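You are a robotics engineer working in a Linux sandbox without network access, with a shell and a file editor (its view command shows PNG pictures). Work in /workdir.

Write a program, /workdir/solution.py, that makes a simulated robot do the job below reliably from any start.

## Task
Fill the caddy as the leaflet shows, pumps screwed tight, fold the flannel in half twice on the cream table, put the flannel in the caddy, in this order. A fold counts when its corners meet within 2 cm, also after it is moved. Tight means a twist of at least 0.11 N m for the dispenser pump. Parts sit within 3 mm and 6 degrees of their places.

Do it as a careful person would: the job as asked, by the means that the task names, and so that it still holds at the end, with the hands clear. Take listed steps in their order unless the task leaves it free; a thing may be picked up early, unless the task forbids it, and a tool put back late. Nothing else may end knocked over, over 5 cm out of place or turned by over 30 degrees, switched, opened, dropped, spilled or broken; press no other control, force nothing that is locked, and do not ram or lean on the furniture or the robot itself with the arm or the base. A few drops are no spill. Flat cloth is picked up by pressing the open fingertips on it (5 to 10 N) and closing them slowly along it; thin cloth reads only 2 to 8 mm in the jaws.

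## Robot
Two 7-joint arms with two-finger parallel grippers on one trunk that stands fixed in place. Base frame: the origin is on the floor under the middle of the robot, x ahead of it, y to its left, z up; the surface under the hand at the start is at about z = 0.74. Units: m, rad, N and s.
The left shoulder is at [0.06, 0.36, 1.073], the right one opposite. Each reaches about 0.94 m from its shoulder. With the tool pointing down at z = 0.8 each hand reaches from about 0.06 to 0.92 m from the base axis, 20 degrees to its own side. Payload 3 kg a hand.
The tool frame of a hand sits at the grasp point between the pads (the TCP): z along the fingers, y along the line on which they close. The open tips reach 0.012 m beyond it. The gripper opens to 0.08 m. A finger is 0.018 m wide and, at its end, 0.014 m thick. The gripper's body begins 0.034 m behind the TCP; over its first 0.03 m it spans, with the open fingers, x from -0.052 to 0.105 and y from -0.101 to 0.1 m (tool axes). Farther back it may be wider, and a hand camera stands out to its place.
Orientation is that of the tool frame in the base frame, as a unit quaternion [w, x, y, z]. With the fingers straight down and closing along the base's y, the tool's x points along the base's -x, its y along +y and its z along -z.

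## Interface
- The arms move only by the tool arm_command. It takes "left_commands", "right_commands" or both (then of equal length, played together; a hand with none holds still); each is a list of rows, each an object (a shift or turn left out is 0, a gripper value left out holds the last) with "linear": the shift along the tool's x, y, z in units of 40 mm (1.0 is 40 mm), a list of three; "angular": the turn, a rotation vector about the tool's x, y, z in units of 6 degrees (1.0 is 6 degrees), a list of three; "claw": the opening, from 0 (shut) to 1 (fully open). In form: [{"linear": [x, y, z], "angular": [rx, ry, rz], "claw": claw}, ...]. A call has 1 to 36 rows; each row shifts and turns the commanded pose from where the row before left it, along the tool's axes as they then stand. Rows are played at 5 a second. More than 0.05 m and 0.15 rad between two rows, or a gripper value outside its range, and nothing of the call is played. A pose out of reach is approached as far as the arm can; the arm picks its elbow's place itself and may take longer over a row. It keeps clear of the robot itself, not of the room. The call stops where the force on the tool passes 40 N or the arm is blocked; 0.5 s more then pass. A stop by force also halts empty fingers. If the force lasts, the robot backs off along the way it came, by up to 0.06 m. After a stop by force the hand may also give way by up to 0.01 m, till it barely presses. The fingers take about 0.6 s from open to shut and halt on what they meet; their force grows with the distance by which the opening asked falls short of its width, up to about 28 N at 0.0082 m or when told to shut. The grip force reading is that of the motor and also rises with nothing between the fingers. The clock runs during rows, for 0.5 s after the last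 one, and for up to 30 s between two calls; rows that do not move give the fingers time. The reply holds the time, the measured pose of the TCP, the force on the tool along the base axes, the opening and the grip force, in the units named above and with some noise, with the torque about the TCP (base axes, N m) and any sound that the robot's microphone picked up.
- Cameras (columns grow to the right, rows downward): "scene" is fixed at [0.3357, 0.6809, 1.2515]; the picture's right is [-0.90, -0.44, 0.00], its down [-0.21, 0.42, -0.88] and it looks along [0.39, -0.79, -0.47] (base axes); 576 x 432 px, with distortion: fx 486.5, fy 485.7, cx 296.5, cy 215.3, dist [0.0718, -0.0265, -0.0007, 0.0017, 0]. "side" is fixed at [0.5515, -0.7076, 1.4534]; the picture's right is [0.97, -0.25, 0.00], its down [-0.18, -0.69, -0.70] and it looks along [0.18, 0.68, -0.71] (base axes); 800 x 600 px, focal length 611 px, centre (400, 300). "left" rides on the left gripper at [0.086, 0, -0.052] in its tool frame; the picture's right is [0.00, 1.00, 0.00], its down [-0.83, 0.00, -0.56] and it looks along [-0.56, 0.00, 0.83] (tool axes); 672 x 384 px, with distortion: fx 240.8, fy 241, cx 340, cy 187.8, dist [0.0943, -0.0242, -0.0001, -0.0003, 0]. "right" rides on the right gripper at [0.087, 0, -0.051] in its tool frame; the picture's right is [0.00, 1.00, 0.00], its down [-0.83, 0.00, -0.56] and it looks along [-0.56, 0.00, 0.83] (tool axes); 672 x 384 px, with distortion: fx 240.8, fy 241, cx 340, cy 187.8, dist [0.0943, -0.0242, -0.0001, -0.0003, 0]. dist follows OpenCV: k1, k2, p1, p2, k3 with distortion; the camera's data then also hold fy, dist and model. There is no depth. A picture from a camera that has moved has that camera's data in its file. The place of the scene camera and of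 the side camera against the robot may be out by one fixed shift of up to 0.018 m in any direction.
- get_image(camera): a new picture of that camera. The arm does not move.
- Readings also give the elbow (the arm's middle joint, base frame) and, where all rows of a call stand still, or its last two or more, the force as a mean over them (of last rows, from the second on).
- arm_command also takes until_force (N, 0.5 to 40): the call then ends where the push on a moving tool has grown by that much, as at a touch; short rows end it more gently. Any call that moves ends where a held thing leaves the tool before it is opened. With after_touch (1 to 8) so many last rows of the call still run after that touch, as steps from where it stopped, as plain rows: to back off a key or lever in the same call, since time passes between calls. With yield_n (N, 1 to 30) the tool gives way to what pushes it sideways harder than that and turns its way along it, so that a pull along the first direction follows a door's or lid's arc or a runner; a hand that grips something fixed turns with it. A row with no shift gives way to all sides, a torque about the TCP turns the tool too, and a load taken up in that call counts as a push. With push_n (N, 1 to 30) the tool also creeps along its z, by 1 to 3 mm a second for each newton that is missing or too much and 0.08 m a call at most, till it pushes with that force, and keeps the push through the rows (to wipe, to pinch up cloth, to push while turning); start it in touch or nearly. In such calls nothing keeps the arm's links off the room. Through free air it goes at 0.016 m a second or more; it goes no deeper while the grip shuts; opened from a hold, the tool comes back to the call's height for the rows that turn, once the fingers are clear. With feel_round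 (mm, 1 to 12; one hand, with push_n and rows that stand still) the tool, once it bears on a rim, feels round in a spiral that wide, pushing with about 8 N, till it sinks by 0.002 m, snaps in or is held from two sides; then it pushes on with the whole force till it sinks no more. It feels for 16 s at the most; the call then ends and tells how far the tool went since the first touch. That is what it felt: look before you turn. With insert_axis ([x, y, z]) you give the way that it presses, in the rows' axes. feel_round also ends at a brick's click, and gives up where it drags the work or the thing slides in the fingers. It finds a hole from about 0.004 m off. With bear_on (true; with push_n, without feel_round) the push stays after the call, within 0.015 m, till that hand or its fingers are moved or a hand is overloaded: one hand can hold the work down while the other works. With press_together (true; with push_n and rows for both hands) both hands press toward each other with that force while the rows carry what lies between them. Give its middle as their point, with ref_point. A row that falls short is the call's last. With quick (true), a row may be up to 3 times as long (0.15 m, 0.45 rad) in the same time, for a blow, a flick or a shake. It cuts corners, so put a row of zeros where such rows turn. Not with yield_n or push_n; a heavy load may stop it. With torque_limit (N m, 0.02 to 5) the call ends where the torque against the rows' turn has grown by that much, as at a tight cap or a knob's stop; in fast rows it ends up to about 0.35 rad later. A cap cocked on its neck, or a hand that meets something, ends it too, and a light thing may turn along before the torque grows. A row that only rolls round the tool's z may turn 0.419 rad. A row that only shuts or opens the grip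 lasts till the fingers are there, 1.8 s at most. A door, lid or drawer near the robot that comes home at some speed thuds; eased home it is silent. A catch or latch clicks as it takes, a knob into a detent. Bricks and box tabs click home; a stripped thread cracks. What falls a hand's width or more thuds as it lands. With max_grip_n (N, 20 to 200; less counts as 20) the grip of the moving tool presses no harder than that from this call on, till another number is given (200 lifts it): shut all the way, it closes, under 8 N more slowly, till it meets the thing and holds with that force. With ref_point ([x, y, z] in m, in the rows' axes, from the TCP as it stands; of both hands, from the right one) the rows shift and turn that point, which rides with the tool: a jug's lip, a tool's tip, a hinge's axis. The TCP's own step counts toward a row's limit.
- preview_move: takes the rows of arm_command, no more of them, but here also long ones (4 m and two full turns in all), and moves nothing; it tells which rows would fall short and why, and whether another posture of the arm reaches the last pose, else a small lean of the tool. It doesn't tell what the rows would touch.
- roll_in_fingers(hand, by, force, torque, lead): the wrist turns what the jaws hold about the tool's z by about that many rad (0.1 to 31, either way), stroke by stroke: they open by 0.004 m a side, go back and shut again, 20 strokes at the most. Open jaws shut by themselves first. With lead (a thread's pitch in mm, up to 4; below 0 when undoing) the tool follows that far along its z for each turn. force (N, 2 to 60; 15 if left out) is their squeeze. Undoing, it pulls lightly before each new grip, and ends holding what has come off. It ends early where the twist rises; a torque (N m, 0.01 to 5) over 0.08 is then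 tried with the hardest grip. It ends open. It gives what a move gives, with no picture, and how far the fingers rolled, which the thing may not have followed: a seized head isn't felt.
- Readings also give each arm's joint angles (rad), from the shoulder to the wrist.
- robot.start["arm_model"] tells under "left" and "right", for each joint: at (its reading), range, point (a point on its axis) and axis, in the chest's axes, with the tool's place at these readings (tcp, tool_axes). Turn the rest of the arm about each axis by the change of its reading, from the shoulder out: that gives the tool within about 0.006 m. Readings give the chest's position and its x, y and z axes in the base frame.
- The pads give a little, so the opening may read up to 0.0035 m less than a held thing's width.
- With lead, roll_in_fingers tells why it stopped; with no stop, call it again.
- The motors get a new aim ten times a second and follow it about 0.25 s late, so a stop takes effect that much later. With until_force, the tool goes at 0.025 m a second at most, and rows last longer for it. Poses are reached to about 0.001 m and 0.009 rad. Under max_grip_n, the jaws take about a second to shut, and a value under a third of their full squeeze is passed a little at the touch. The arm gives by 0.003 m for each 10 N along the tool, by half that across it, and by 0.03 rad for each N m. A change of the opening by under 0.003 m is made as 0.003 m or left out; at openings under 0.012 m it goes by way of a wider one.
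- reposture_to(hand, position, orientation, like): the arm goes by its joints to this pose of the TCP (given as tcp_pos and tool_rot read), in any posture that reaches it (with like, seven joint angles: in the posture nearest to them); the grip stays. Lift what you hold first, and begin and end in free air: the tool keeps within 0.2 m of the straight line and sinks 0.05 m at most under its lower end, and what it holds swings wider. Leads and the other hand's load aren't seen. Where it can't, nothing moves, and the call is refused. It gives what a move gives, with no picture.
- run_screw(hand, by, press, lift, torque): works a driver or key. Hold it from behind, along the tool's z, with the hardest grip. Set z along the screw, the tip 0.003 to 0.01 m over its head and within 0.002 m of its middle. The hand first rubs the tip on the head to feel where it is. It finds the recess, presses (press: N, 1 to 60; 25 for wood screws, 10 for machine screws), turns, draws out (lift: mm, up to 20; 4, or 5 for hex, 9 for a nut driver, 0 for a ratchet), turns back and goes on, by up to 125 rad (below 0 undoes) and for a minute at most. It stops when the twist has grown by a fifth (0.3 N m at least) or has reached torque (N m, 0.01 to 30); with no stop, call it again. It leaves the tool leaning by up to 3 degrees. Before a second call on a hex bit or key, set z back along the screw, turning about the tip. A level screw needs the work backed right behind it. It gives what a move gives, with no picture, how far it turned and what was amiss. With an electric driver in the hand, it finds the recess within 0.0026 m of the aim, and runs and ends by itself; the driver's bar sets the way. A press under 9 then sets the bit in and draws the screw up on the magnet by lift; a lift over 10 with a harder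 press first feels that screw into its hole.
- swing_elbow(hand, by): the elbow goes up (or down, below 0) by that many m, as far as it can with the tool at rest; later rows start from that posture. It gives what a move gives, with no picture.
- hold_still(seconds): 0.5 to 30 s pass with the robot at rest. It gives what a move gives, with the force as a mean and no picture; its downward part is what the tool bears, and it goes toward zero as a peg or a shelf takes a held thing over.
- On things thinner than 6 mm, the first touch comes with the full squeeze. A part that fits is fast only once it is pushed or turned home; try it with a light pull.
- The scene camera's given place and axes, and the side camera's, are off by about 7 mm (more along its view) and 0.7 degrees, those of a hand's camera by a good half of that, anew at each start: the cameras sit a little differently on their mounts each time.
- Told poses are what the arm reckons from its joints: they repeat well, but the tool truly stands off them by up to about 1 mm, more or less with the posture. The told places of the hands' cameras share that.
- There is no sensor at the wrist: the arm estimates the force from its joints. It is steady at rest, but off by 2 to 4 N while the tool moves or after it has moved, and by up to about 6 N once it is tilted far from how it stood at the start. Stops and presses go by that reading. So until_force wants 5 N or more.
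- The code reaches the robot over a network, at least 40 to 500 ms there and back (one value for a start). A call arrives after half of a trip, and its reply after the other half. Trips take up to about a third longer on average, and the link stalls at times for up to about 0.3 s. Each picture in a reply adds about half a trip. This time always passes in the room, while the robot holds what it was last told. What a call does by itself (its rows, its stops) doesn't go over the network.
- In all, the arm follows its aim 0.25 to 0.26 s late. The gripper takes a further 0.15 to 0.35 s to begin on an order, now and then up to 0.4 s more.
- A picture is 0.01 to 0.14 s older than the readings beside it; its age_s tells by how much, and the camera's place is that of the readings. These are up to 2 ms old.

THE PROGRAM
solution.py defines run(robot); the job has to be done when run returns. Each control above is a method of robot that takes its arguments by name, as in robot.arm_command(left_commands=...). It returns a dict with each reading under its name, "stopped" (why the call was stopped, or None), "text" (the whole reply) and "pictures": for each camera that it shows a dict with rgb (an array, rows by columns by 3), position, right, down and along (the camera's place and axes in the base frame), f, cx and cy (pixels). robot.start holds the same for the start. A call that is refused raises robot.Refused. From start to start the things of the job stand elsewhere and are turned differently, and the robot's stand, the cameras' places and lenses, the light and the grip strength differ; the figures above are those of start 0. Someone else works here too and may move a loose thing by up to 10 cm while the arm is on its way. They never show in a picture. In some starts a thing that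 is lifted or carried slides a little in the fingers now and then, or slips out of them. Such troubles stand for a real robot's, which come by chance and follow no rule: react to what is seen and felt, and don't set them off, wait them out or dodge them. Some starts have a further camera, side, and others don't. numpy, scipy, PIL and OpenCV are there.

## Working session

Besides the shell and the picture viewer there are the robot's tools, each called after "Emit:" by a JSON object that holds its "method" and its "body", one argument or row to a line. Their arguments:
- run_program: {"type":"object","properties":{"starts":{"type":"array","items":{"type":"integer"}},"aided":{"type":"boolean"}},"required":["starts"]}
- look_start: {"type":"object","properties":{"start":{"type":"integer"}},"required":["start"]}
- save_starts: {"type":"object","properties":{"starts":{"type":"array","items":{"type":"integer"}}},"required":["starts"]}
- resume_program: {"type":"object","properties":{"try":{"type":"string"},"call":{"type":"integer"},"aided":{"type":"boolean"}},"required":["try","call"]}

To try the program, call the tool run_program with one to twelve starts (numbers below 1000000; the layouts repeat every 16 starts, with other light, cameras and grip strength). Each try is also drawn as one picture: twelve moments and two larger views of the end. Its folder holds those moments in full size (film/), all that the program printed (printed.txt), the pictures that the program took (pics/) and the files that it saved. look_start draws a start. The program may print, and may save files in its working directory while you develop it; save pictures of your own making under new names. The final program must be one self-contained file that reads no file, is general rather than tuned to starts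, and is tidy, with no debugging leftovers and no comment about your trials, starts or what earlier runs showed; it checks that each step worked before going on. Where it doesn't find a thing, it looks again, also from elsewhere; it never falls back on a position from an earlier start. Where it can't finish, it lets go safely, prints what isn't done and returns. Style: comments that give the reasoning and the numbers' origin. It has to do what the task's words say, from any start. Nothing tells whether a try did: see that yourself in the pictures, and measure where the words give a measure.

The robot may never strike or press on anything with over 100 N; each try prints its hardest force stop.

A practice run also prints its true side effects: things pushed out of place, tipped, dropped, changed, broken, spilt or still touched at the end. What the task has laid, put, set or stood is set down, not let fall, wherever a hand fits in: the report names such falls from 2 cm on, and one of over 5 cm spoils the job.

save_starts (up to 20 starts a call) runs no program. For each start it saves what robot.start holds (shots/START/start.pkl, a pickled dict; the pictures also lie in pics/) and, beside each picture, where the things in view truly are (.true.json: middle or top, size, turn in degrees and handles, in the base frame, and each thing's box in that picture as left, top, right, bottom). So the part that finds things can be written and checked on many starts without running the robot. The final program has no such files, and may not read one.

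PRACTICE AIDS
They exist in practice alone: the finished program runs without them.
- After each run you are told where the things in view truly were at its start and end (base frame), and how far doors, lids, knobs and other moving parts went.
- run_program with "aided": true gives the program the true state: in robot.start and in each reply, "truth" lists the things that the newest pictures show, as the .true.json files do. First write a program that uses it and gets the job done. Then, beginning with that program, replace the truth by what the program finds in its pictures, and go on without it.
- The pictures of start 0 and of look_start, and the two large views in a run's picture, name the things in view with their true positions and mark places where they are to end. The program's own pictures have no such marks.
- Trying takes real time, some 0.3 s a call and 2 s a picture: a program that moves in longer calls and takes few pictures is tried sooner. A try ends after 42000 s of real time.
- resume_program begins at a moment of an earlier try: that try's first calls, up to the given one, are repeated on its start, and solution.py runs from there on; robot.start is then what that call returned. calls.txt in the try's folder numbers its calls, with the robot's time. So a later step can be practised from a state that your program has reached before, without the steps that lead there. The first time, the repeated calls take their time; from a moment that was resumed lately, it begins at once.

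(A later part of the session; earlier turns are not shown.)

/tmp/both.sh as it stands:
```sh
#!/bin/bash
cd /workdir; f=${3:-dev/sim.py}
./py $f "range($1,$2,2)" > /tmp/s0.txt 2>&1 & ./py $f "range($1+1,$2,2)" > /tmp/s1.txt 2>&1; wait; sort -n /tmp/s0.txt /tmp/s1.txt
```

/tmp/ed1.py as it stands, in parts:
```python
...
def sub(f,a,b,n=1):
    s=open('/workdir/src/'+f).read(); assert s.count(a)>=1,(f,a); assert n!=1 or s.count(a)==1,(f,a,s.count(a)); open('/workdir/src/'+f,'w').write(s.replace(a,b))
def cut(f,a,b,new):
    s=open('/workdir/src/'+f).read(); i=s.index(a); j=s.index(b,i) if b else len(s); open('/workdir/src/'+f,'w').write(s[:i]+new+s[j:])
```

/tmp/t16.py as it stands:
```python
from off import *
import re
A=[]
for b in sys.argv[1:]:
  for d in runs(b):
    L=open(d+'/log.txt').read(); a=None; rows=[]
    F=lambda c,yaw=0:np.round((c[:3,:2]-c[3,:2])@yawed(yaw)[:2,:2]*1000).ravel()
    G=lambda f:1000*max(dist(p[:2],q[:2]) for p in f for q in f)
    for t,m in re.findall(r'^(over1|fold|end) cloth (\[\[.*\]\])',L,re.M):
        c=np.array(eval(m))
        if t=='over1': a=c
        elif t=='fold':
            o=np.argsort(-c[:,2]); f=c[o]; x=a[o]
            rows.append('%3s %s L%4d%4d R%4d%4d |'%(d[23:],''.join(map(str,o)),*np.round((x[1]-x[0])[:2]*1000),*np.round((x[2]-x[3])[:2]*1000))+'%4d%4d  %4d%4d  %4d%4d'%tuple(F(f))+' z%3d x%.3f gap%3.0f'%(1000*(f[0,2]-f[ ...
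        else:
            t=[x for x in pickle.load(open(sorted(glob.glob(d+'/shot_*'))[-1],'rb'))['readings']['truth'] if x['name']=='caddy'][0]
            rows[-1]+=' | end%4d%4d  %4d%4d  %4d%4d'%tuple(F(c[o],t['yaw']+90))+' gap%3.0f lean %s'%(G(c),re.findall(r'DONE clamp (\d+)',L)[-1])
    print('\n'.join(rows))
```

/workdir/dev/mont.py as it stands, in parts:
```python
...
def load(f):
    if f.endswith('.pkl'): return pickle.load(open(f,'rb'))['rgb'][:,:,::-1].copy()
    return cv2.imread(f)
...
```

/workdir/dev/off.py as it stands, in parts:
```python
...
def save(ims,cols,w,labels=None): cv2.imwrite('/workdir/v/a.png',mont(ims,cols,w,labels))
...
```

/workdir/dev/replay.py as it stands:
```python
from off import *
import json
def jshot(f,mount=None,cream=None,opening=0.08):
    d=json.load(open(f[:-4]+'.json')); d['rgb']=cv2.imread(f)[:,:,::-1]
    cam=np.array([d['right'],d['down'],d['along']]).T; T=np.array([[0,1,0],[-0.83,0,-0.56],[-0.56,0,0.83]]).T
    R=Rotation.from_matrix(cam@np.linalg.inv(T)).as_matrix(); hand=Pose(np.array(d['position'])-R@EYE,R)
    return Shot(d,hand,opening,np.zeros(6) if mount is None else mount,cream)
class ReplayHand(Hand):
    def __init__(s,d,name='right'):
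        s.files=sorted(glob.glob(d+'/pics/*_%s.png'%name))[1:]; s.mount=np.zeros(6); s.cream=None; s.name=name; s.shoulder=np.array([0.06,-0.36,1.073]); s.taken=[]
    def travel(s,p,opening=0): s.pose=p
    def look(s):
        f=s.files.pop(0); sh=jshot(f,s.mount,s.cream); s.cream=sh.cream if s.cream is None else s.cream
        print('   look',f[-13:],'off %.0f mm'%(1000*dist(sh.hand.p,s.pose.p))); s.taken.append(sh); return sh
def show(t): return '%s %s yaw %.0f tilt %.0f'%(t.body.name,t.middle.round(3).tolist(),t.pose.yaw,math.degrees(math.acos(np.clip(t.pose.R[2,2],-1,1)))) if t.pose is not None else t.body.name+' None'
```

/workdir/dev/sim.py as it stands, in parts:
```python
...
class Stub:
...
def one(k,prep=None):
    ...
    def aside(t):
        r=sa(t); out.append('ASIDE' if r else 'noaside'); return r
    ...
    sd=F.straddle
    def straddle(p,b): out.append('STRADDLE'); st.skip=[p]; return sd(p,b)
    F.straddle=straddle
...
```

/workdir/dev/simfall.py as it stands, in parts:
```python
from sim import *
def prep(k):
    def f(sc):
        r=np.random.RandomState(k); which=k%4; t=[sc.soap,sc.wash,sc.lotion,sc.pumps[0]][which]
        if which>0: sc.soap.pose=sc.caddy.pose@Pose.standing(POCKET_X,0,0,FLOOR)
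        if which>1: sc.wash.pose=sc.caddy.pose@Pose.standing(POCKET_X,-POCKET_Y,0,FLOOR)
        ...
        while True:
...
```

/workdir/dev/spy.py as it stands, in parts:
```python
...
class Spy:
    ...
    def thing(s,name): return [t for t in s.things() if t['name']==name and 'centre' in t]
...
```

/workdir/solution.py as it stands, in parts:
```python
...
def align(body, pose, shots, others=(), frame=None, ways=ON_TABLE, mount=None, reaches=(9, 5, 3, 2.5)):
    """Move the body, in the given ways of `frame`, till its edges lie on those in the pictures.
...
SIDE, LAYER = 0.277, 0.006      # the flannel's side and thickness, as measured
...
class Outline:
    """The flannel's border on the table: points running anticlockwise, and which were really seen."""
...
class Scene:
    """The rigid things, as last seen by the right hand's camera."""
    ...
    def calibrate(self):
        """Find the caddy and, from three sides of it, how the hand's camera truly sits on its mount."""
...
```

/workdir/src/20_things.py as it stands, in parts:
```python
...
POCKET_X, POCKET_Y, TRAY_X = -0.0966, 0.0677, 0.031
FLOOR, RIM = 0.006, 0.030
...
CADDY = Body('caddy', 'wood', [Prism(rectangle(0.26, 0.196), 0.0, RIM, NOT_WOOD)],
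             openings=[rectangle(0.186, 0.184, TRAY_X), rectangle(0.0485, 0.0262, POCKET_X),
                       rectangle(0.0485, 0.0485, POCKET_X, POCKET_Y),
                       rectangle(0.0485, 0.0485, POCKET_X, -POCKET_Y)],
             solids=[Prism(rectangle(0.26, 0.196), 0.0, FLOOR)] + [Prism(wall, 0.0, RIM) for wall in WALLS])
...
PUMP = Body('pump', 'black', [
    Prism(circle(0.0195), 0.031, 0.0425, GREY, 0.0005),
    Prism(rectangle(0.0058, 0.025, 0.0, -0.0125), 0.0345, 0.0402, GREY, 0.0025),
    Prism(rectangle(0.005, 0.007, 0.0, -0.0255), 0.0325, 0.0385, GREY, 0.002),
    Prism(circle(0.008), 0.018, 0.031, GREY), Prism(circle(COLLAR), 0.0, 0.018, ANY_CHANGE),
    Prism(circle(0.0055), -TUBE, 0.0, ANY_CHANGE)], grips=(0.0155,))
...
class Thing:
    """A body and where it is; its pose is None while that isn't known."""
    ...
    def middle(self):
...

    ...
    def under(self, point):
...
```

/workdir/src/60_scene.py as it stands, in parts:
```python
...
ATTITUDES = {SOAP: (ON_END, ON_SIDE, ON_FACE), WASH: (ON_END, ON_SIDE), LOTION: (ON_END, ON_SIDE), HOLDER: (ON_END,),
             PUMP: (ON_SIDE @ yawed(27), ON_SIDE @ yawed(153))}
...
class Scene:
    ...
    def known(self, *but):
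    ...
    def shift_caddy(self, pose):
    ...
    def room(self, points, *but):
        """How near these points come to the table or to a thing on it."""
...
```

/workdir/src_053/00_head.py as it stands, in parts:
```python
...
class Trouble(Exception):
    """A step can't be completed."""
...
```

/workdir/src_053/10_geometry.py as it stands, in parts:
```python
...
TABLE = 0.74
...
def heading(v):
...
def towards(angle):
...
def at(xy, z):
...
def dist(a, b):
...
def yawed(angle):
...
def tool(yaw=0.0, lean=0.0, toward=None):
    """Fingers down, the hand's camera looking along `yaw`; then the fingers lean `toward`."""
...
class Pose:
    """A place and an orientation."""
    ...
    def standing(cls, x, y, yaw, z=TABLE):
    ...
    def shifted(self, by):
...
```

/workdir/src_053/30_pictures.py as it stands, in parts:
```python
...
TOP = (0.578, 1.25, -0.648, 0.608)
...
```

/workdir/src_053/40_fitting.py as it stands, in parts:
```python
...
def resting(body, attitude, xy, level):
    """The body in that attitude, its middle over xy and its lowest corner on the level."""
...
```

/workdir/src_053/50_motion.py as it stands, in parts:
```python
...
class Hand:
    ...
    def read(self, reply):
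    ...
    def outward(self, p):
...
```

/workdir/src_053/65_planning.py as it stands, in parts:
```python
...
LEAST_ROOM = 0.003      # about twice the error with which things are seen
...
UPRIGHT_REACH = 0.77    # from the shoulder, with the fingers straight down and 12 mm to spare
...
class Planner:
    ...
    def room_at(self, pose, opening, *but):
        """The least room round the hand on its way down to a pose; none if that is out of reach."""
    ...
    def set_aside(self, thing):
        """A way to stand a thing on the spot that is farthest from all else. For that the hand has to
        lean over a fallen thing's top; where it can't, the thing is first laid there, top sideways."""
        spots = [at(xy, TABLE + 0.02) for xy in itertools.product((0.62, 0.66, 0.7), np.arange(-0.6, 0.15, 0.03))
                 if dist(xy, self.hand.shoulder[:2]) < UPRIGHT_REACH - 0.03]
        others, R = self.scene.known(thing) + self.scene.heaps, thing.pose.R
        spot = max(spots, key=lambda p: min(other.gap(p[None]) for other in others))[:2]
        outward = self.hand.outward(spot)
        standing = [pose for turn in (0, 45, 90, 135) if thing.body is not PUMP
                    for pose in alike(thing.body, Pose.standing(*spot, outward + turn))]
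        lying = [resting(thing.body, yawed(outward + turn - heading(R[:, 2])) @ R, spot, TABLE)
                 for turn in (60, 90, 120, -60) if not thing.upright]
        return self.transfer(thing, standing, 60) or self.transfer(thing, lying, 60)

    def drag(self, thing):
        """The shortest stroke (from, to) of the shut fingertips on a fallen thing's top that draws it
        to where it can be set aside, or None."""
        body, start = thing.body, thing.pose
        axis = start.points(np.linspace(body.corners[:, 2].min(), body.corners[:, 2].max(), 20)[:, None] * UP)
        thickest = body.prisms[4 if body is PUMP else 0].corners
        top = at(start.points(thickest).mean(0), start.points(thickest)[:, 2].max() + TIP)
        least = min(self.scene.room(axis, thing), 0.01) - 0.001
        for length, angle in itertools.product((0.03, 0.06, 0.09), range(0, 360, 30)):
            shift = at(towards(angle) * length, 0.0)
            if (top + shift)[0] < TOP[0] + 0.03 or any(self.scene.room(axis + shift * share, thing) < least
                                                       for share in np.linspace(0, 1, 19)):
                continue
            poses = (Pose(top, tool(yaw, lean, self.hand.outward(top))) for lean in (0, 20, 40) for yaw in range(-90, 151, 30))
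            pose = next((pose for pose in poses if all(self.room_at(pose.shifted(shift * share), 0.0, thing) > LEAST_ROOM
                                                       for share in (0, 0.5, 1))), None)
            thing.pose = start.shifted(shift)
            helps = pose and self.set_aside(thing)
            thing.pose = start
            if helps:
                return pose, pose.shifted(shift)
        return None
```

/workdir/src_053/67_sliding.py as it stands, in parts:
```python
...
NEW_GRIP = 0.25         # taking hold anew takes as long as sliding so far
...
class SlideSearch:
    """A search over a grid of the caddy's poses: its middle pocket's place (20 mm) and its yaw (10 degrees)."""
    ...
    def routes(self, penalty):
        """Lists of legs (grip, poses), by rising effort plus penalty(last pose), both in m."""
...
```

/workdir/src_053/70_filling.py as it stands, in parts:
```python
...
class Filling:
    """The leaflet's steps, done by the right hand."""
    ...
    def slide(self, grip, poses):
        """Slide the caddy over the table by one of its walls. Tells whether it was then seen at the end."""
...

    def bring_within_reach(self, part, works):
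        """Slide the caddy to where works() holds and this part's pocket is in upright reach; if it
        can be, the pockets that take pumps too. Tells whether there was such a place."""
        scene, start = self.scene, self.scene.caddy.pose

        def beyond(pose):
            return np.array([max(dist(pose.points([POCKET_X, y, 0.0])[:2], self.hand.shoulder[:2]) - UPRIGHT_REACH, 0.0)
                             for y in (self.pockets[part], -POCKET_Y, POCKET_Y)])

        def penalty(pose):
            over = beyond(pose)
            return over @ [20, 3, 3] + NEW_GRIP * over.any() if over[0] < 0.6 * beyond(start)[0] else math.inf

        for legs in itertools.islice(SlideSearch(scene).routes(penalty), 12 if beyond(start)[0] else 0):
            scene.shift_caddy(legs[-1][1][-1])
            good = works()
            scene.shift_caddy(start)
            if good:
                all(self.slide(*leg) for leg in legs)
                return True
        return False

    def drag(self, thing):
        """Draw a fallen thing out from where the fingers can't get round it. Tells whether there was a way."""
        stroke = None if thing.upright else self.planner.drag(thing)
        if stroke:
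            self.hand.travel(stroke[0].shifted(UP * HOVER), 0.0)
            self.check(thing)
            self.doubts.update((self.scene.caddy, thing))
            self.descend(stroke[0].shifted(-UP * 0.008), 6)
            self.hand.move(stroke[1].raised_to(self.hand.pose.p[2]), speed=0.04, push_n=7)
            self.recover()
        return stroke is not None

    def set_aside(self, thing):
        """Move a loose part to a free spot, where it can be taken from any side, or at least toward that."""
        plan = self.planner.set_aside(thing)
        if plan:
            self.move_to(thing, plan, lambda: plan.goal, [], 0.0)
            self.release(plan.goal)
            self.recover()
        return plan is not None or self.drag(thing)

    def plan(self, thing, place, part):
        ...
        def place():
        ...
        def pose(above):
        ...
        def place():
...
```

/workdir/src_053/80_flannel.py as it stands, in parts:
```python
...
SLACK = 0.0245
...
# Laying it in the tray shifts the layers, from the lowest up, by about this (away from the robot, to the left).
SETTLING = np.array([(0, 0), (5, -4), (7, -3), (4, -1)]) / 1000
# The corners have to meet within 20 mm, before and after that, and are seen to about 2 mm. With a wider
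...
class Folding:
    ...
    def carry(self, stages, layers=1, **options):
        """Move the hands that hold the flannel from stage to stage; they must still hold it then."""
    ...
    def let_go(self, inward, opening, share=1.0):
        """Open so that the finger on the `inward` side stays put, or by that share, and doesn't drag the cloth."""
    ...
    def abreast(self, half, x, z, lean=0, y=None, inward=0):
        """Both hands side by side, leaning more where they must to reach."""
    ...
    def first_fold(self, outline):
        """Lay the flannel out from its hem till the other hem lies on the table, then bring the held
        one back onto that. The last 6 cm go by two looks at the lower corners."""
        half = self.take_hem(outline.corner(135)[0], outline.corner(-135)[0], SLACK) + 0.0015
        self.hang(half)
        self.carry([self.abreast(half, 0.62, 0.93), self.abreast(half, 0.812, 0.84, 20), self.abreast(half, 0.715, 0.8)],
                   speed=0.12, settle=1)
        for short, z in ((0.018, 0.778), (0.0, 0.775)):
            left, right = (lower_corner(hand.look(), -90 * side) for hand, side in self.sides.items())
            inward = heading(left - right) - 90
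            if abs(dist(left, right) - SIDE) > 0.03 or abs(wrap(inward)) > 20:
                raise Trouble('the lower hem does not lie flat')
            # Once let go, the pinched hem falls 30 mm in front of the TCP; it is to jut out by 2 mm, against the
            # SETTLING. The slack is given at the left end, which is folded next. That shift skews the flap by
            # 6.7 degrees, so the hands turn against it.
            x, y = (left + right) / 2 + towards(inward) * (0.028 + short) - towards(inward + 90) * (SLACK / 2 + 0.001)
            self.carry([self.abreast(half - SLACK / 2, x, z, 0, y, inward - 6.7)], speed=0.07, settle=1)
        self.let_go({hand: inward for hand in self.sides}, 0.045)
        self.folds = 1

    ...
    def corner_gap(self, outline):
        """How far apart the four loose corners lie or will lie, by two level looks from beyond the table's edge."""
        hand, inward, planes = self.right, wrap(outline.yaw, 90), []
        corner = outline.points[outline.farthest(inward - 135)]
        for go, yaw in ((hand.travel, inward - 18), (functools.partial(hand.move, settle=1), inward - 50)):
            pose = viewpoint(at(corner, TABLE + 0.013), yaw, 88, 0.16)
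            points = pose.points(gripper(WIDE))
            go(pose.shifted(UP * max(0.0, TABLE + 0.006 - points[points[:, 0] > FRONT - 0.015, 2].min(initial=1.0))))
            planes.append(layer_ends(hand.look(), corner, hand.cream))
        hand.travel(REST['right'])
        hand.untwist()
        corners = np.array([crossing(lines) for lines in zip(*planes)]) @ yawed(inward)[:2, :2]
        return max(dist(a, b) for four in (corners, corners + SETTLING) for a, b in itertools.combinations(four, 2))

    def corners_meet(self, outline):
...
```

```bash
cd /workdir; cat > dev/simpump.py <<'E'
# the second pump lies somewhere round the caddy, which stands where it was slid to for the first one
from sim import *
import sim,off
def run1(k):
    r=np.random.RandomState(k); fp=Filling.fit_pump; st={}
    def fit(F,b):
        sc=F.scene
        if not st and (b is sc.wash or k%3==0):
            t=min((p for p in sc.pumps if p not in sc.load),key=lambda p:dist(p.middle,b.middle))
            if b is sc.lotion: F.bring_within_reach(b,lambda:True)
            while True:
                a=r.uniform(); xy=a*b.middle[:2]+(1-a)*t.middle[:2]*1 if False else (a*b.middle[:2]+(1-a)*sc.holder.middle[:2]+r.randn(2)*0.055)
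                t.pose=resting(PUMP,yawed(r.uniform(0,360))@ATTITUDES[PUMP][r.randint(2)],xy,TABLE+FLOOR*sc.caddy.under(at(xy,0)))
                if k==1014: t.pose=resting(PUMP,yawed(-100)@ATTITUDES[PUMP][0],np.array([0.581,-0.178]),TABLE); break
                P=t.pose.points(PUMP.skin)
                if min(o.gap(P+[0,0,0.004]) for o in sc.known(t))>0.002 and P[:,0].min()>0.562: break
            st['x']='%s top %d %s'%(t.middle[:2].round(3).tolist(),heading(t.pose.R[:,2]),'in' if sc.caddy.under(t.middle) else '')
            if k==1014:
                sc.shift_caddy(Pose.standing(0.733,-0.197,-78))
        return fp(F,b)
    Filling.fit_pump=fit
    with contextlib.redirect_stdout(io.StringIO()) as o: one(k%16)
    Filling.fit_pump=fp
    s=o.getvalue(); print(k,st.get('x'),'|',s[s.index('tion'):].strip().replace('STRADDLE','S'),flush=True)
os.environ['SHORT']='1'
for k in eval(sys.argv[1]): run1(k)
E
sed -i 's/if not st and (b is sc.wash or k%3==0)/if not st and (b is sc.wash or k%3==1)/' dev/simpump.py
timeout 200 ./py dev/simpump.py "[1014]"
python3 - <<'E'
exec(open('/tmp/ed1.py').read())
cut('70_filling.py',"    def bring_within_reach(","    def drag(",'''    def slide_till(self, works, penalty):
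        """Slide the caddy to one of the best places by `penalty` at which works() holds, if there is one."""
        scene, start = self.scene, self.scene.caddy.pose
        for legs in itertools.islice(SlideSearch(scene).routes(penalty), 12):
            scene.shift_caddy(legs[-1][1][-1])
            good = works()
            scene.shift_caddy(start)
            if good:
                all(self.slide(*leg) for leg in legs)
                return True
        return False

    def bring_within_reach(self, part, works):
        """Slide the caddy to where works() holds and this part's pocket is in upright reach; if it
        can be, the pockets that take pumps too. Tells whether there was such a place."""
        def beyond(pose):
            return np.array([max(dist(pose.points([POCKET_X, y, 0.0])[:2], self.hand.shoulder[:2]) - UPRIGHT_REACH, 0.0)
                             for y in (self.pockets[part], -POCKET_Y, POCKET_Y)])

        def penalty(pose):
            over = beyond(pose)
            return over @ [20, 3, 3] + NEW_GRIP * over.any() if over[0] < 0.6 * now else math.inf

        now = beyond(self.scene.caddy.pose)[0]
        return now > 0 and self.slide_till(works, penalty)

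    def slide_clear_of(self, thing):
        """Slide the caddy away from a thing that lies beside it, till that can be set aside. Beside the
        bottles the hand needs 0.1 m. Tells whether there was such a place."""
        caddy, points = self.scene.caddy, thing.pose.points(thing.body.skin)

        def penalty(pose):
            gap = Thing(CADDY, pose).gap(points)
            return 10 * max(0.1 - gap, 0.0) if gap > now + 0.015 else math.inf

        now = caddy.gap(points)
        return not caddy.under(thing.middle) and self.slide_till(lambda: self.planner.set_aside(thing), penalty)

''')
sub('70_filling.py',"""        stroke = None if thing.upright else self.planner.drag(thing)
""","""        stroke = self.planner.drag(thing)
""")
sub('70_filling.py',"""        return plan is not None or self.drag(thing)
""","""        return plan is not None or not thing.upright and (self.drag(thing) or self.slide_clear_of(thing))
""")
E
timeout 200 ./py dev/simpump.py "[1014]"; timeout 400 /tmp/both.sh 100 124 dev/simpump.py || sort -n /tmp/s0.txt /tmp/s1.txt
```

```text
1014 [0.581, -0.178] top -100 in | tion 0/0 pump 0/2 S noaside RE noaside FAIL the pump cannot be taken where it is low 3.4 [] t108 cpu16
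1014 [0.581, -0.178] top -100 in | tion 0/0 pump 0/2 S noaside RE noaside FAIL the pump cannot be taken where it is low 3.4 [] t108 cpu16
100 [0.885, -0.247] top -133  | tion 0/-18 SLIDE(-20,39,0) pump 0/-5 S noaside RE noaside FAIL the pump cannot be taken where it is low 3.4 [] t112 cpu15
101 [0.686, -0.297] top 142  | tion 0/-80 pump 0/2 S DRAG(-60,0) ASIDE pump 0/-42 ASIDE pump 50/121 S FAIL ok low 2.0 [] t174 cpu16
102 [0.619, -0.412] top 176  | tion 0/0 pump 0/2 S pump 0/1 ASIDE pump 39/121 S FAIL ok low 2.0 [] t163 cpu9
103 [0.81, 0.021] top -117  | tion 0/-96 pump 0/2 S noaside RE noaside FAIL the pump cannot be taken where it is low 3.4 [] t109 cpu14
104 [0.721, -0.364] top -123  | tion 0/-21 pump 0/8 S pump 19/55 ASIDE pump 29/-61 S FAIL ok low -0.4 [] t182 cpu10
105 [0.594, -0.191] top 82  | tion 0/-71 pump 0/0 S pump 0/-112 ASIDE pump 50/121 S FAIL ok low 2.0 [] t166 cpu8
106 [0.67, -0.347] top 17  | tion 0/-74 pump 0/27 S noaside RE noaside FAIL the pump cannot be taken where it is low 3.5 [] t106 cpu17
107 [0.582, -0.227] top 119  | tion 9/31 SLIDE(-23,43,10) pump 0/6 S pump 50/107 S FAIL ok low 3.4 [] t145 cpu16
108 [0.67, -0.07] top -72  | tion 9/11 SLIDE(-109,62,-29) pump 0/25 S pump 19/-99 ASIDE pump 30/-61 S FAIL ok low -0.4 [] t170 cpu18
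109 [0.703, -0.358] top 103  | tion 0/-72 pump 0/-3 S noaside RE noaside FAIL the pump cannot be taken where it is low 3.5 [] t122 cpu33
110 [0.616, -0.251] top -64  | tion 9/53 pump 0/0 S pump 0/102 ASIDE pump 50/121 S FAIL ok low 2.0 [] t162 cpu11
111 [0.672, -0.331] top -143  | tion 0/-103 pump 0/18 S DRAG(89,0) ASIDE pump 9/33 ASIDE pump 50/121 S FAIL ok low 0.6 [] t205 cpu18
112 [0.636, -0.169] top -51  | tion 0/-90 pump 0/8 S pump 9/-72 ASIDE pump 50/61 S FAIL ok low 0.6 [] t159 cpu8
113 [0.608, -0.125] top 78  | tion 10/-73 SLIDE(-15,53,-10) SLIDE(-109,-2,-29) pump 0/23 S SLIDE(116,37,10) ASIDE pump 49/56 S FAIL ok low 3.5 [] t162 cpu8
114 [0.744, -0.43] top 130  | tion 10/2 SLIDE(-73,0,-19) pump 0/16 S noaside RE noaside FAIL the pump cannot be taken where it is low 3.5 [] t120 cpu29
115 [0.795, -0.128] top -153  | tion 0/-19 pump 0/11 S DRAG(0,-60) ASIDE pump 0/12 ASIDE pump 0/-88 ASIDE pump 0/-88 ASIDE pump 0/-88 ASIDE pump 0/-88 ASIDE pump 0/-88 ASIDE pump 0/-88 ASIDE RE pump 0/-88 ASIDE pump 0/-88 ASIDE pump 0/-88 ASIDE pump 0/-88 ASIDE pump 0/-88 ASIDE pump 0/-88 ASIDE pump 0/-88 ASIDE pump 0/-88 ASIDE FAIL the pump cannot be taken where it is low 2.0 [] t355 cpu29
116 [0.668, -0.231] top -129  | tion 0/-18 SLIDE(-20,39,0) pump 0/-11 S DRAG(30,51) ASIDE pump 0/33 ASIDE pump 49/121 S FAIL ok low -0.7 [] t181 cpu14
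117 [0.602, 0.104] top -105  | tion 0/-80 pump 0/2 S pump 0/33 ASIDE pump 50/121 S FAIL ok low 2.0 [] t168 cpu6
118 [0.881, -0.043] top -56  | tion 0/0 pump 0/7 S noaside RE noaside FAIL the pump cannot be taken where it is low 3.4 [] t108 cpu10
119 [0.677, -0.387] top 170  | tion 0/-96 pump 0/26 S noaside RE noaside FAIL the pump cannot be taken where it is low 3.5 [] t109 cpu15
120 [0.73, -0.399] top 126  | tion 0/-21 pump 0/8 S noaside RE noaside FAIL the pump cannot be taken where it is low 3.4 [] t128 cpu18
121 [0.677, -0.257] top 30  | tion 0/-71 pump 0/6 S SLIDE(-36,143,20) ASIDE pump 40/21 S FAIL ok low 3.4 [] t156 cpu9
122 [0.669, -0.366] top -59  | tion 0/-74 pump 0/21 S noaside RE noaside FAIL the pump cannot be taken where it is low 3.5 [] t106 cpu23
123 [0.61, -0.19] top -165  | tion 9/31 SLIDE(-23,43,10) pump 0/6 S DRAG(-25,14) ASIDE pump 9/-4 ASIDE pump 50/121 S FAIL ok low 0.6 [] t176 cpu18
```

```bash
cd /workdir; python3 - <<'E'
s=open('/workdir/dev/simpump.py').read()
s=s.replace("""            if k==1014:
                sc.shift_caddy(Pose.standing(0.733,-0.197,-78))
""","""            if os.environ.get('TOP'): IMS.append((k,top(sc)[60:380,130:500]))
""").replace("""            while True:""","""            if k==1014: sc.shift_caddy(Pose.standing(0.733,-0.197,-78))
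            while True:""").replace("import sim,off","import sim,off\nfrom top import top\nIMS=[]")
s=s.replace("        return fp(F,b)","        if os.environ.get('TOP') and st: raise Trouble('ok')\n        return fp(F,b)")
s+="if IMS:\n    IMS=list(dict(IMS).items()); save([i for _,i in IMS],4,400,[str(k) for k,_ in IMS])\n"
s=s.replace("xy=a*b.middle[:2]+(1-a)*t.middle[:2]*1 if False else (","xy=(")
open('/workdir/dev/simpump.py','w').write(s)
E
(timeout 200 ./py dev/simpump.py "[1014]" &
TOP=1 timeout 200 ./py dev/simpump.py "[1014,100,103,106,109,114,115,118,119,120,122]" >/dev/null; wait)
```

```text
1014 [0.581, -0.178] top -100  | tion 0/0 pump 0/2 S SLIDE(79,79,0) ASIDE pump 0/58 ASIDE pump 50/121 S FAIL ok low 2.0 [] t178 cpu11
```

View /workdir/v/a.png

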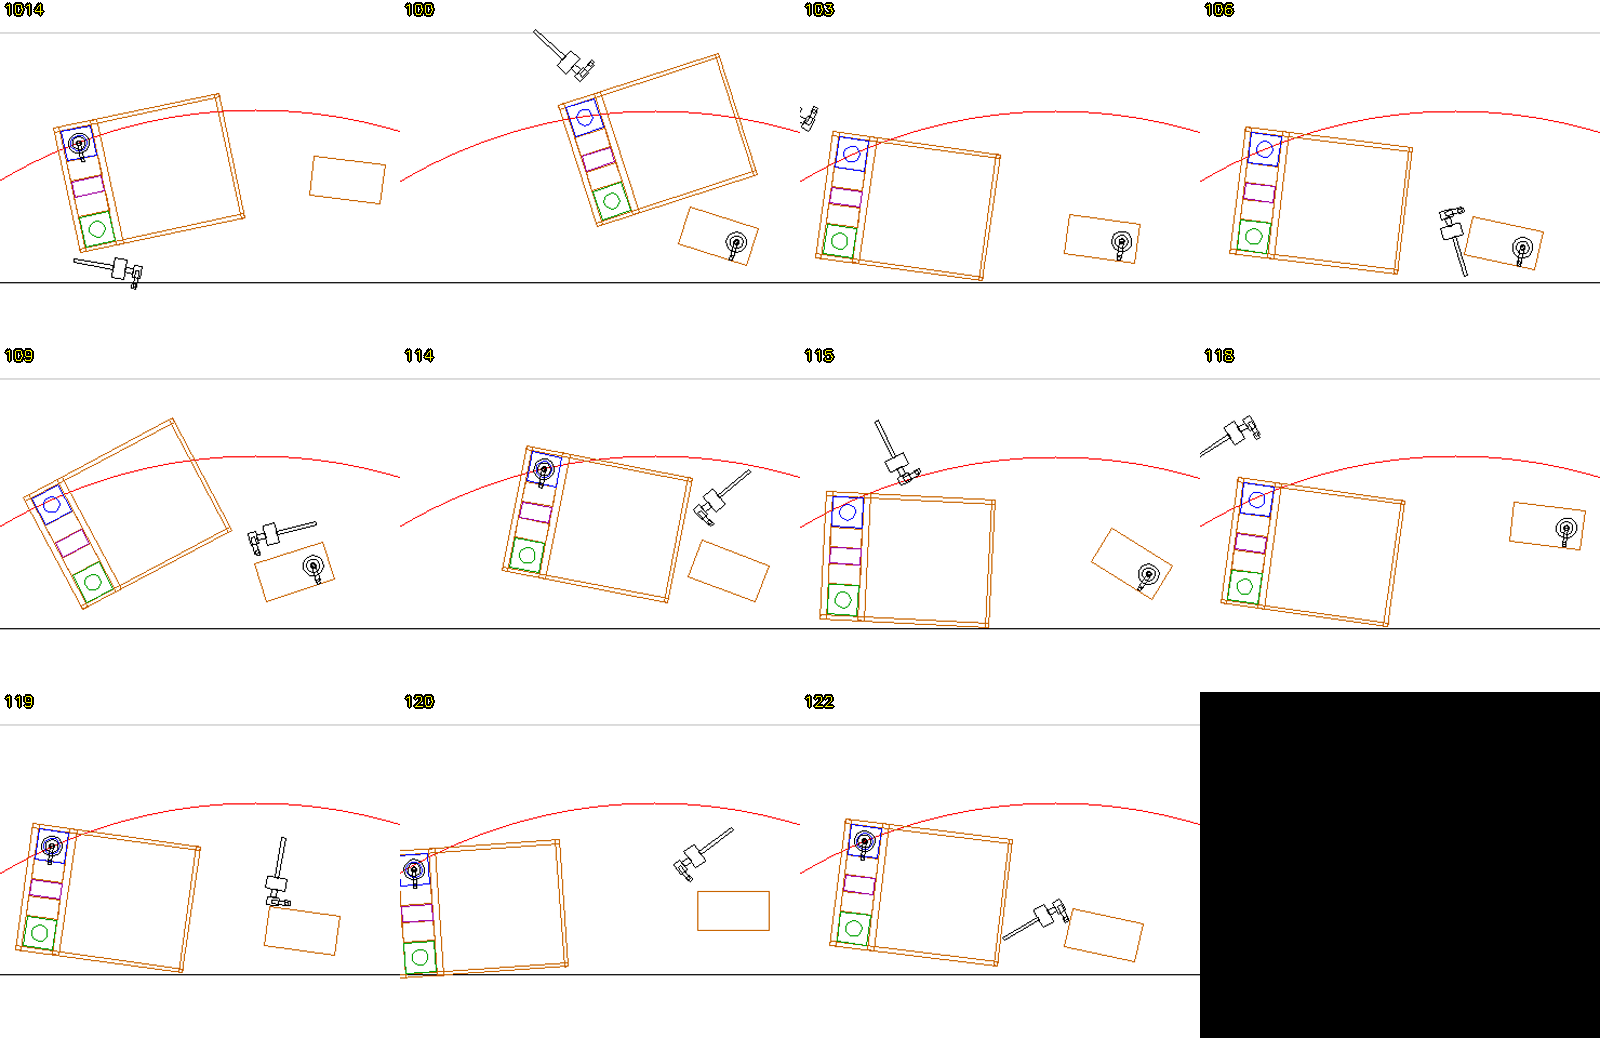

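```bash
cd /workdir; python3 - <<'E'
exec(open('/tmp/ed1.py').read())
cut('65_planning.py',"        for length, angle in itertools.product((0.03, 0.06, 0.09)","            thing.pose = start.shifted(shift)",'''        leans = [(0, 0)] + list(itertools.product((10, 20, 40), (0, 60, -60, 120, -120, 180)))
        poses = [Pose(top, tool(yaw, lean, self.hand.outward(top) + way))
                 for (lean, way), yaw in itertools.product(leans, range(-90, 151, 30))]
        poses = [pose for pose in poses if self.room_at(pose, 0.0, thing) > LEAST_ROOM]
        for length, angle in itertools.product((0.03, 0.06, 0.1, 0.15), range(0, 360, 30)):
            shift = at(towards(angle) * length, 0.0)
            if (top + shift)[0] < TOP[0] + 0.03 or any(self.scene.room(axis + shift * share, thing) < least
                                                       for share in np.linspace(0, 1, 31)):
                continue
            pose = next((pose for pose in poses if all(self.room_at(pose.shifted(shift * share), 0.0, thing) > LEAST_ROOM
                                                       for share in (1, 0.75, 0.5, 0.25))), None)
''')
sub('65_planning.py',"""                 if dist(xy, self.hand.shoulder[:2]) < UPRIGHT_REACH - 0.03]""","""                 if dist(xy, self.hand.shoulder[:2]) < UPRIGHT_REACH - 0.03 and dist(xy, thing.middle[:2]) > 0.05]""")
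sub('65_planning.py',"A way to stand a thing on the spot that is farthest from all else.","A way to stand a thing on a new spot, the farthest from all else.")
sub('70_filling.py',"""        now = caddy.gap(points)
        return not caddy.under(thing.middle) and self.slide_till(lambda: self.planner.set_aside(thing), penalty)
""","""        now = caddy.gap(points)
        return not caddy.under(thing.middle) and self.slide_till(
            lambda: self.planner.set_aside(thing) or self.planner.drag(thing), penalty)
""")
sub('70_filling.py',"till that can be set aside. Beside the\n        bottles","till that can be taken or drawn. Beside the\n        bottles")
E
timeout 500 /tmp/both.sh 100 124 dev/simpump.py | cut -c1-250 || sort -n /tmp/s0.txt /tmp/s1.txt
```

```text
100 [0.885, -0.247] top -133  | tion 0/-18 SLIDE(-20,39,0) pump 0/-5 S DRAG(-30,0) SLIDE(-44,126,10) SLIDE(-68,28,-29) ASIDE noaside RE noaside FAIL the pump cannot be taken where it is low 3.4 [] t137 cpu13
101 [0.686, -0.297] top 142  | tion 0/-80 pump 0/2 S DRAG(-60,0) ASIDE pump 0/-42 ASIDE pump 50/121 S FAIL ok low 2.0 [] t174 cpu19
102 [0.619, -0.412] top 176  | tion 0/0 pump 0/2 S pump 0/1 ASIDE pump 39/121 S FAIL ok low 2.0 [] t163 cpu8
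103 [0.81, 0.021] top -117  | tion 0/-96 pump 0/2 S DRAG(-60,0) SLIDE(0,-79,0) ASIDE pump 19/32 ASIDE pump 50/-61 S FAIL ok low -0.4 [] t180 cpu10
104 [0.721, -0.364] top -123  | tion 0/-21 pump 0/8 S pump 19/55 ASIDE pump 29/-61 S FAIL ok low -0.4 [] t182 cpu10
105 [0.594, -0.191] top 82  | tion 0/-71 pump 0/0 S pump 0/-112 ASIDE pump 50/121 S FAIL ok low 2.0 [] t166 cpu8
106 [0.67, -0.347] top 17  | tion 0/-74 pump 0/27 S DRAG(30,51) SLIDE(43,43,-10) ASIDE pump 0/11 ASIDE pump 29/61 S FAIL ok low 2.0 [] t171 cpu14
107 [0.582, -0.227] top 119  | tion 9/31 SLIDE(-23,43,10) pump 0/6 S pump 50/107 S FAIL ok low 3.4 [] t145 cpu15
108 [0.67, -0.07] top -72  | tion 9/11 SLIDE(-109,62,-29) pump 0/25 S pump 19/-99 ASIDE pump 30/-61 S FAIL ok low -0.4 [] t170 cpu16
109 [0.703, -0.358] top 103  | tion 0/-72 pump 0/-3 S DRAG(99,0) ASIDE pump 40/105 S FAIL ok low -2.7 [] t170 cpu22
110 [0.616, -0.251] top -64  | tion 9/53 pump 0/0 S pump 0/102 ASIDE pump 50/121 S FAIL ok low 2.0 [] t162 cpu11
111 [0.672, -0.331] top -143  | tion 0/-103 pump 0/18 S DRAG(99,0) ASIDE pump 0/33 ASIDE pump 50/121 S FAIL ok low 2.0 [] t205 cpu22
112 [0.636, -0.169] top -51  | tion 0/-90 pump 0/8 S pump 9/-72 ASIDE pump 50/61 S FAIL ok low 0.6 [] t159 cpu8
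113 [0.608, -0.125] top 78  | tion 10/-73 SLIDE(-15,53,-10) SLIDE(-109,-2,-29) pump 0/23 S SLIDE(116,37,10) ASIDE pump 49/56 S FAIL ok low 3.5 [] t162 cpu9
114 [0.744, -0.43] top 130  | tion 10/2 SLIDE(-73,0,-19) pump 0/16 S DRAG(30,0) ASIDE pump 0/-43 ASIDE pump 49/121 S FAIL ok low 0.7 [] t187 cpu16
115 [0.795, -0.128] top -153  | tion 0/-19 pump 0/11 S DRAG(0,-60) ASIDE pump 0/12 ASIDE DRAG(25,15) ASIDE pump 0/91 ASIDE pump 19/61 ASIDE pump 19/-61 ASIDE pump 19/61 ASIDE pump 19/-61 ASIDE RE pump 19/61 ASIDE pump 19/-61 ASIDE pump 19/61 ASIDE pu
116 [0.668, -0.231] top -129  | tion 0/-18 SLIDE(-20,39,0) pump 0/-11 S DRAG(30,51) ASIDE pump 0/33 ASIDE pump 49/121 S FAIL ok low 1.3 [] t181 cpu17
117 [0.602, 0.104] top -105  | tion 0/-80 pump 0/2 S pump 0/33 ASIDE pump 50/121 S FAIL ok low 2.0 [] t168 cpu7
118 [0.881, -0.043] top -56  | tion 0/0 pump 0/7 S noaside RE noaside FAIL the pump cannot be taken where it is low 3.4 [] t108 cpu17
119 [0.677, -0.387] top 170  | tion 0/-96 pump 0/26 S DRAG(25,15) ASIDE pump 29/-8 ASIDE pump 49/121 S FAIL ok low -2.1 [] t175 cpu10
120 [0.73, -0.399] top 126  | tion 0/-21 pump 0/8 S DRAG(59,0) ASIDE pump 0/-49 ASIDE pump 49/121 S FAIL ok low -1.7 [] t194 cpu15
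121 [0.677, -0.257] top 30  | tion 0/-71 pump 0/6 S SLIDE(-36,143,20) ASIDE pump 40/21 S FAIL ok low 3.4 [] t156 cpu11
122 [0.669, -0.366] top -59  | tion 0/-74 pump 0/21 S DRAG(129,-75) ASIDE pump 0/-54 ASIDE pump 30/61 S FAIL ok low 0.1 [] t170 cpu15
123 [0.61, -0.19] top -165  | tion 9/31 SLIDE(-23,43,10) pump 0/6 S DRAG(-25,14) ASIDE pump 9/-4 ASIDE pump 50/121 S FAIL ok low -0.3 [] t176 cpu21
```

```bash
cd /workdir; export SHORT=1; timeout 500 /tmp/both.sh 0 32 dev/simfall.py | sed 's/STRADDLE/S/g' | grep -v "fallen" | awk '{ if ($0 ~ /FAIL ok/) {ok++; printf "%s ", $1} else print "\n" $0 } END {print "\nok",ok}' | cut -c1-260
```

```text
0 1 2 3 4 5 6 7 8 9 10 11 12 13 14 15 16 17 18 19 20 21 22 23 24 25 26 27 28 29 30 31 
ok 32
```

```bash
cd /workdir; ./py /tmp/t16.py 049 2>&1 | tail -30; diff <(grep -A8 "Once let go, the pinched hem" src_049/80_flannel.py) <(grep -A8 "Once let go, the pinched hem" src/80_flannel.py); grep -n "back \* 0.03\|^SLACK" src_049/80_flannel.py src/80_flannel.py
```

```text
324 0123 L  -2 -24 R  -7   3 |  -7   6    -4  -3    -8   1 z 20 x0.608 gap  9 | end  -4  10     1  -6    -2  -1 gap 17 lean 20
340 0123 L  -1 -23 R  -3   3 |  -7   7    -3   0    -4   2 z 24 x0.602 gap 10 | end -11   6     2  -6     1  -3 gap 18 lean 20
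356 0123 L  -6 -28 R  -2   1 |  -4  -4    -1  -3    -2  -3 z 23 x0.602 gap  6 | end   1  -7     6  -8     2  -6 gap 10 lean 20
372 0123 L  -3 -22 R  -5   0 | -11   5   -10   0    -6  -1 z 20 x0.612 gap 12 | end -11  10    -5  -4    -2  -3 gap 16 lean 20
388 0123 L   0 -25 R  -4   4 |  -3  -1     1   3    -5   3 z 23 x0.604 gap  6 | end   2  -3     5   2     0   0 gap  6 lean 20
404 0123 L  -1 -25 R  -3   2 |  -8   6    -5   0    -4   2 z 23 x0.599 gap 10 | end  -7   5     0  -7    -1  -4 gap 14 lean 20
420 0123 L   2 -24 R  -5   1 |  -6  -5    -2  -5    -5   0 z 19 x0.610 gap  8 | end  -4  -3     3  -8    -1  -4 gap  9 lean 20
436 0123 L  -3 -31 R   0   2 |  -2   3     2   4    -1   1 z 22 x0.602 gap  4 | end  -2   2     5   0     2  -4 gap  7 lean 20
452 0123 L  -6 -24 R -12   4 | -15   5   -15  -1   -14   2 z 21 x0.604 gap 16 | end   1  -1     1 -10     0  -8 gap 10 lean 20
468 0123 L  -3 -23 R  -5   3 |  -6   7    -6  -3    -6   2 z 26 x0.608 gap 10 | end  -2   7     1  -8     0  -2 gap 15 lean 20
484 0123 L  -4 -25 R  -4   4 |  -8   7    -1   2    -4   2 z 22 x0.599 gap 11 | end  -2   3     7  -5     0  -4 gap 12 lean 20
500 0123 L  -1 -23 R  -8   5 | -13   8   -10  -5   -10   3 z 23 x0.606 gap 15 | end -12  12    -3  -9    -3  -1 gap 23 lean 20
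3c3
<             # 6.3 degrees, so the hands turn against it.
---
>             # 6.7 degrees, so the hands turn against it.
5c5
<             self.carry([self.abreast(half - SLACK / 2, x, z, 0, y, inward - 6.3)], speed=0.07, settle=1)
---
>             self.carry([self.abreast(half - SLACK / 2, x, z, 0, y, inward - 6.7)], speed=0.07, settle=1)
src_049/80_flannel.py:16:SLACK = 0.023
src_049/80_flannel.py:356:        self.carry([over(right + back * 0.038 - ahead * 0.003, 0.785)], speed=0.06, settle=1)
src/80_flannel.py:16:SLACK = 0.0245
src/80_flannel.py:356:        self.carry([over(right + back * 0.038 - ahead * 0.002, 0.785)], speed=0.06, settle=1)
```

```bash
cd /workdir; python3 - <<'E'
exec(open('/tmp/ed1.py').read())
sub('80_flannel.py',"SETTLING = np.array([(0, 0), (5, -4), (7, -3), (4, -1)]) / 1000","SETTLING = np.array([(0, 0), (7, -4), (9, -6), (5, 0)]) / 1000")
sub('80_flannel.py',"""        return max(dist(a, b) for four in (corners, corners + SETTLING) for a, b in itertools.combinations(four, 2))
""","""        now, later = (max(dist(a, b) for a, b in itertools.combinations(four, 2)) for four in (corners, corners + SETTLING))
        return max(now, later + 0.002)      # the settling is known less well than what is seen
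""")
cut('80_flannel.py',"            # Once let go, the pinched hem falls 30 mm","        self.let_go({hand: inward for hand in self.sides}, 0.045)","""            # Once let go, the pinched hem falls 30 mm in front of the TCP; it is to jut out by 4.5 mm, against the
            # SETTLING. The slack is given at the left end, which is folded next. That shift skews the flap, so
            # the hands turn against it; at 5.4 degrees the left corner juts out a little more, for the second
            # fold draws it back.
            x, y = (left + right) / 2 + towards(inward) * (0.0255 + short) - towards(inward + 90) * (SLACK / 2 + 0.001)
            self.carry([self.abreast(half - SLACK / 2, x, z, 0, y, inward - 5.4)], speed=0.07, settle=1)
""")
sub('80_flannel.py',"- ahead * 0.002, 0.785","- ahead * 0.001, 0.785")
E
cat src/[0-9]*.py > solution.py; python3 dev/lint.py | grep -v "unused local"
cat > /tmp/p5.py <<'E'
from replay import *
import sys,io,contextlib
for k in eval(sys.argv[1]):
    d=glob.glob('runs/053_start%d'%k)
    if not d: continue
    H=ReplayHand(d[0]); sc=Scene(H); Lh=ReplayHand(d[0],'left')
    Lh.files=[f for f in Lh.files if json.load(open(f[:-4]+'.json'))['position'][2]>0][1:]
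    with contextlib.redirect_stdout(io.StringIO()):
        sc.calibrate()
        sh=[jshot(f) for f in sorted(glob.glob(d[0]+'/pics/*_left.png'))[1:8]]
        cal=[s for s in sh if abs(s.told.R[2,2])<0.7][:3]
        q=align(CADDY,sc.caddy.pose,cal,[],ways=(),mount=Lh.mount,reaches=(9,6,4,2.5,2.5))[1]
    out=[]
    for f in sorted(glob.glob(d[0]+'/pics/*_left.png'))[5:]:
        j=json.load(open(f[:-4]+'.json'))
        if abs(j['position'][2]-1.072)<0.004:
            try:
                s=jshot(f,Lh.mount,sh[0].cream); o=Outline(s,2*LAYER)
                if o.sides[0]<0.17 and o.sides[1]>0.25: out.append('1:%s %.2f'%((o.sides*1000).round(),o.area/o.sides.prod()))
                elif o.sides[1]<0.18: o=Outline(s,4*LAYER); out.append('2:%s %.2f'%((o.sides*1000).round(),o.area/o.sides.prod()))
            except Trouble: pass
    print(k,'%.2f'%q,*out,flush=True)
E
/tmp/both.sh 1012 1028 /tmp/p5.py
```

```text
twice []
unused []
lines 2316 longest 127
1012 0.90 1:[143. 284.] 0.93 2:[139. 144.] 0.96 2:[139. 143.] 0.96
1013 0.95 1:[141. 284.] 0.96 2:[143. 145.] 0.93 2:[140. 143.] 0.95
1014 0.92
1015 0.93 1:[144. 285.] 0.94 2:[143. 146.] 0.93 2:[138. 145.] 0.96
1016 0.95 1:[142. 284.] 0.95 2:[141. 145.] 0.92 2:[137. 145.] 0.93
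1017 0.96 1:[143. 283.] 0.96 2:[142. 144.] 0.94 2:[138. 144.] 0.95
1018 0.92 1:[141. 285.] 0.95 2:[142. 143.] 0.94 2:[137. 144.] 0.95
1019 0.89 1:[145. 284.] 0.93 2:[142. 153.] 0.87 1:[140. 394.] 0.58 1:[139. 283.] 0.97 2:[141. 145.] 0.92 2:[137. 145.] 0.94
1024 0.90 1:[144. 283.] 0.95 2:[143. 147.] 0.92 2:[140. 147.] 0.93
1025 0.90 1:[143. 281.] 0.94 2:[142. 145.] 0.91 2:[137. 146.] 0.93
1026 0.97 1:[146. 287.] 0.93 2:[146. 146.] 0.94 2:[142. 147.] 0.95
1027 0.93 1:[140. 283.] 0.95 2:[141. 143.] 0.93 2:[135. 143.] 0.94
```

```bash
cd /workdir; mkdir -p src_054; cp src/*.py src_054/; cp solution.py src_054/solution_clean.py; md5sum solution.py; python3 -c "import ast;ast.parse(open('solution.py').read())"; diff src_053/solution_clean.py solution.py
```

```text
52cdc990c7266329d10ef749f6afe799  solution.py
1228c1228
<         """A way to stand a thing on the spot that is farthest from all else. For that the hand has to
---
>         """A way to stand a thing on a new spot, the farthest from all else. For that the hand has to
1231c1231
<                  if dist(xy, self.hand.shoulder[:2]) < UPRIGHT_REACH - 0.03]
---
>                  if dist(xy, self.hand.shoulder[:2]) < UPRIGHT_REACH - 0.03 and dist(xy, thing.middle[:2]) > 0.05]
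1249c1249,1253
<         for length, angle in itertools.product((0.03, 0.06, 0.09), range(0, 360, 30)):
---
>         leans = [(0, 0)] + list(itertools.product((10, 20, 40), (0, 60, -60, 120, -120, 180)))
>         poses = [Pose(top, tool(yaw, lean, self.hand.outward(top) + way))
>                  for (lean, way), yaw in itertools.product(leans, range(-90, 151, 30))]
>         poses = [pose for pose in poses if self.room_at(pose, 0.0, thing) > LEAST_ROOM]
>         for length, angle in itertools.product((0.03, 0.06, 0.1, 0.15), range(0, 360, 30)):
1252c1256
<                                                        for share in np.linspace(0, 1, 19)):
---
>                                                        for share in np.linspace(0, 1, 31)):
1254d1257
<             poses = (Pose(top, tool(yaw, lean, self.hand.outward(top))) for lean in (0, 20, 40) for yaw in range(-90, 151, 30))
1256c1259
<                                                        for share in (0, 0.5, 1))), None)
---
>                                                        for share in (1, 0.75, 0.5, 0.25))), None)
1526a1530,1541
>     def slide_till(self, works, penalty):
>         """Slide the caddy to one of the best places by `penalty` at which works() holds, if there is one."""
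>         scene, start = self.scene, self.scene.caddy.pose
>         for legs in itertools.islice(SlideSearch(scene).routes(penalty), 12):
>             scene.shift_caddy(legs[-1][1][-1])
>             good = works()
>             scene.shift_caddy(start)
>             if good:
>                 all(self.slide(*leg) for leg in legs)
>                 return True
>         return False
> 
1530,1531d1544
<         scene, start = self.scene, self.scene.caddy.pose
< 
1538c1551
<             return over @ [20, 3, 3] + NEW_GRIP * over.any() if over[0] < 0.6 * beyond(start)[0] else math.inf
---
>             return over @ [20, 3, 3] + NEW_GRIP * over.any() if over[0] < 0.6 * now else math.inf
1540,1547c1553,1567
<         for legs in itertools.islice(SlideSearch(scene).routes(penalty), 12 if beyond(start)[0] else 0):
<             scene.shift_caddy(legs[-1][1][-1])
<             good = works()
<             scene.shift_caddy(start)
<             if good:
<                 all(self.slide(*leg) for leg in legs)
<                 return True
<         return False
---
>         now = beyond(self.scene.caddy.pose)[0]
>         return now > 0 and self.slide_till(works, penalty)
> 
>     def slide_clear_of(self, thing):
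>         """Slide the caddy away from a thing that lies beside it, till that can be taken or drawn. Beside the
>         bottles the hand needs 0.1 m. Tells whether there was such a place."""
>         caddy, points = self.scene.caddy, thing.pose.points(thing.body.skin)
> 
>         def penalty(pose):
>             gap = Thing(CADDY, pose).gap(points)
>             return 10 * max(0.1 - gap, 0.0) if gap > now + 0.015 else math.inf
> 
>         now = caddy.gap(points)
>         return not caddy.under(thing.middle) and self.slide_till(
>             lambda: self.planner.set_aside(thing) or self.planner.drag(thing), penalty)
1551c1571
<         stroke = None if thing.upright else self.planner.drag(thing)
---
>         stroke = self.planner.drag(thing)
1568c1588
<         return plan is not None or self.drag(thing)
---
>         return plan is not None or not thing.upright and (self.drag(thing) or self.slide_clear_of(thing))
1739c1759
< SETTLING = np.array([(0, 0), (5, -4), (7, -3), (4, -1)]) / 1000
---
> SETTLING = np.array([(0, 0), (7, -4), (9, -6), (5, 0)]) / 1000
2043,2047c2063,2068
<             # Once let go, the pinched hem falls 30 mm in front of the TCP; it is to jut out by 2 mm, against the
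<             # SETTLING. The slack is given at the left end, which is folded next. That shift skews the flap by
<             # 6.7 degrees, so the hands turn against it.
<             x, y = (left + right) / 2 + towards(inward) * (0.028 + short) - towards(inward + 90) * (SLACK / 2 + 0.001)
<             self.carry([self.abreast(half - SLACK / 2, x, z, 0, y, inward - 6.7)], speed=0.07, settle=1)
---
>             # Once let go, the pinched hem falls 30 mm in front of the TCP; it is to jut out by 4.5 mm, against the
>             # SETTLING. The slack is given at the left end, which is folded next. That shift skews the flap, so
>             # the hands turn against it; at 5.4 degrees the left corner juts out a little more, for the second
>             # fold draws it back.
>             x, y = (left + right) / 2 + towards(inward) * (0.0255 + short) - towards(inward + 90) * (SLACK / 2 + 0.001)
>             self.carry([self.abreast(half - SLACK / 2, x, z, 0, y, inward - 5.4)], speed=0.07, settle=1)
2073c2094
<         self.carry([over(right + back * 0.038 - ahead * 0.002, 0.785)], speed=0.06, settle=1)
---
>         self.carry([over(right + back * 0.038 - ahead * 0.001, 0.785)], speed=0.06, settle=1)
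2090c2111,2112
<         return max(dist(a, b) for four in (corners, corners + SETTLING) for a, b in itertools.combinations(four, 2))
---
>         now, later = (max(dist(a, b) for a, b in itertools.combinations(four, 2)) for four in (corners, corners + SETTLING))
>         return max(now, later + 0.002)      # the settling is known less well than what is seen
```

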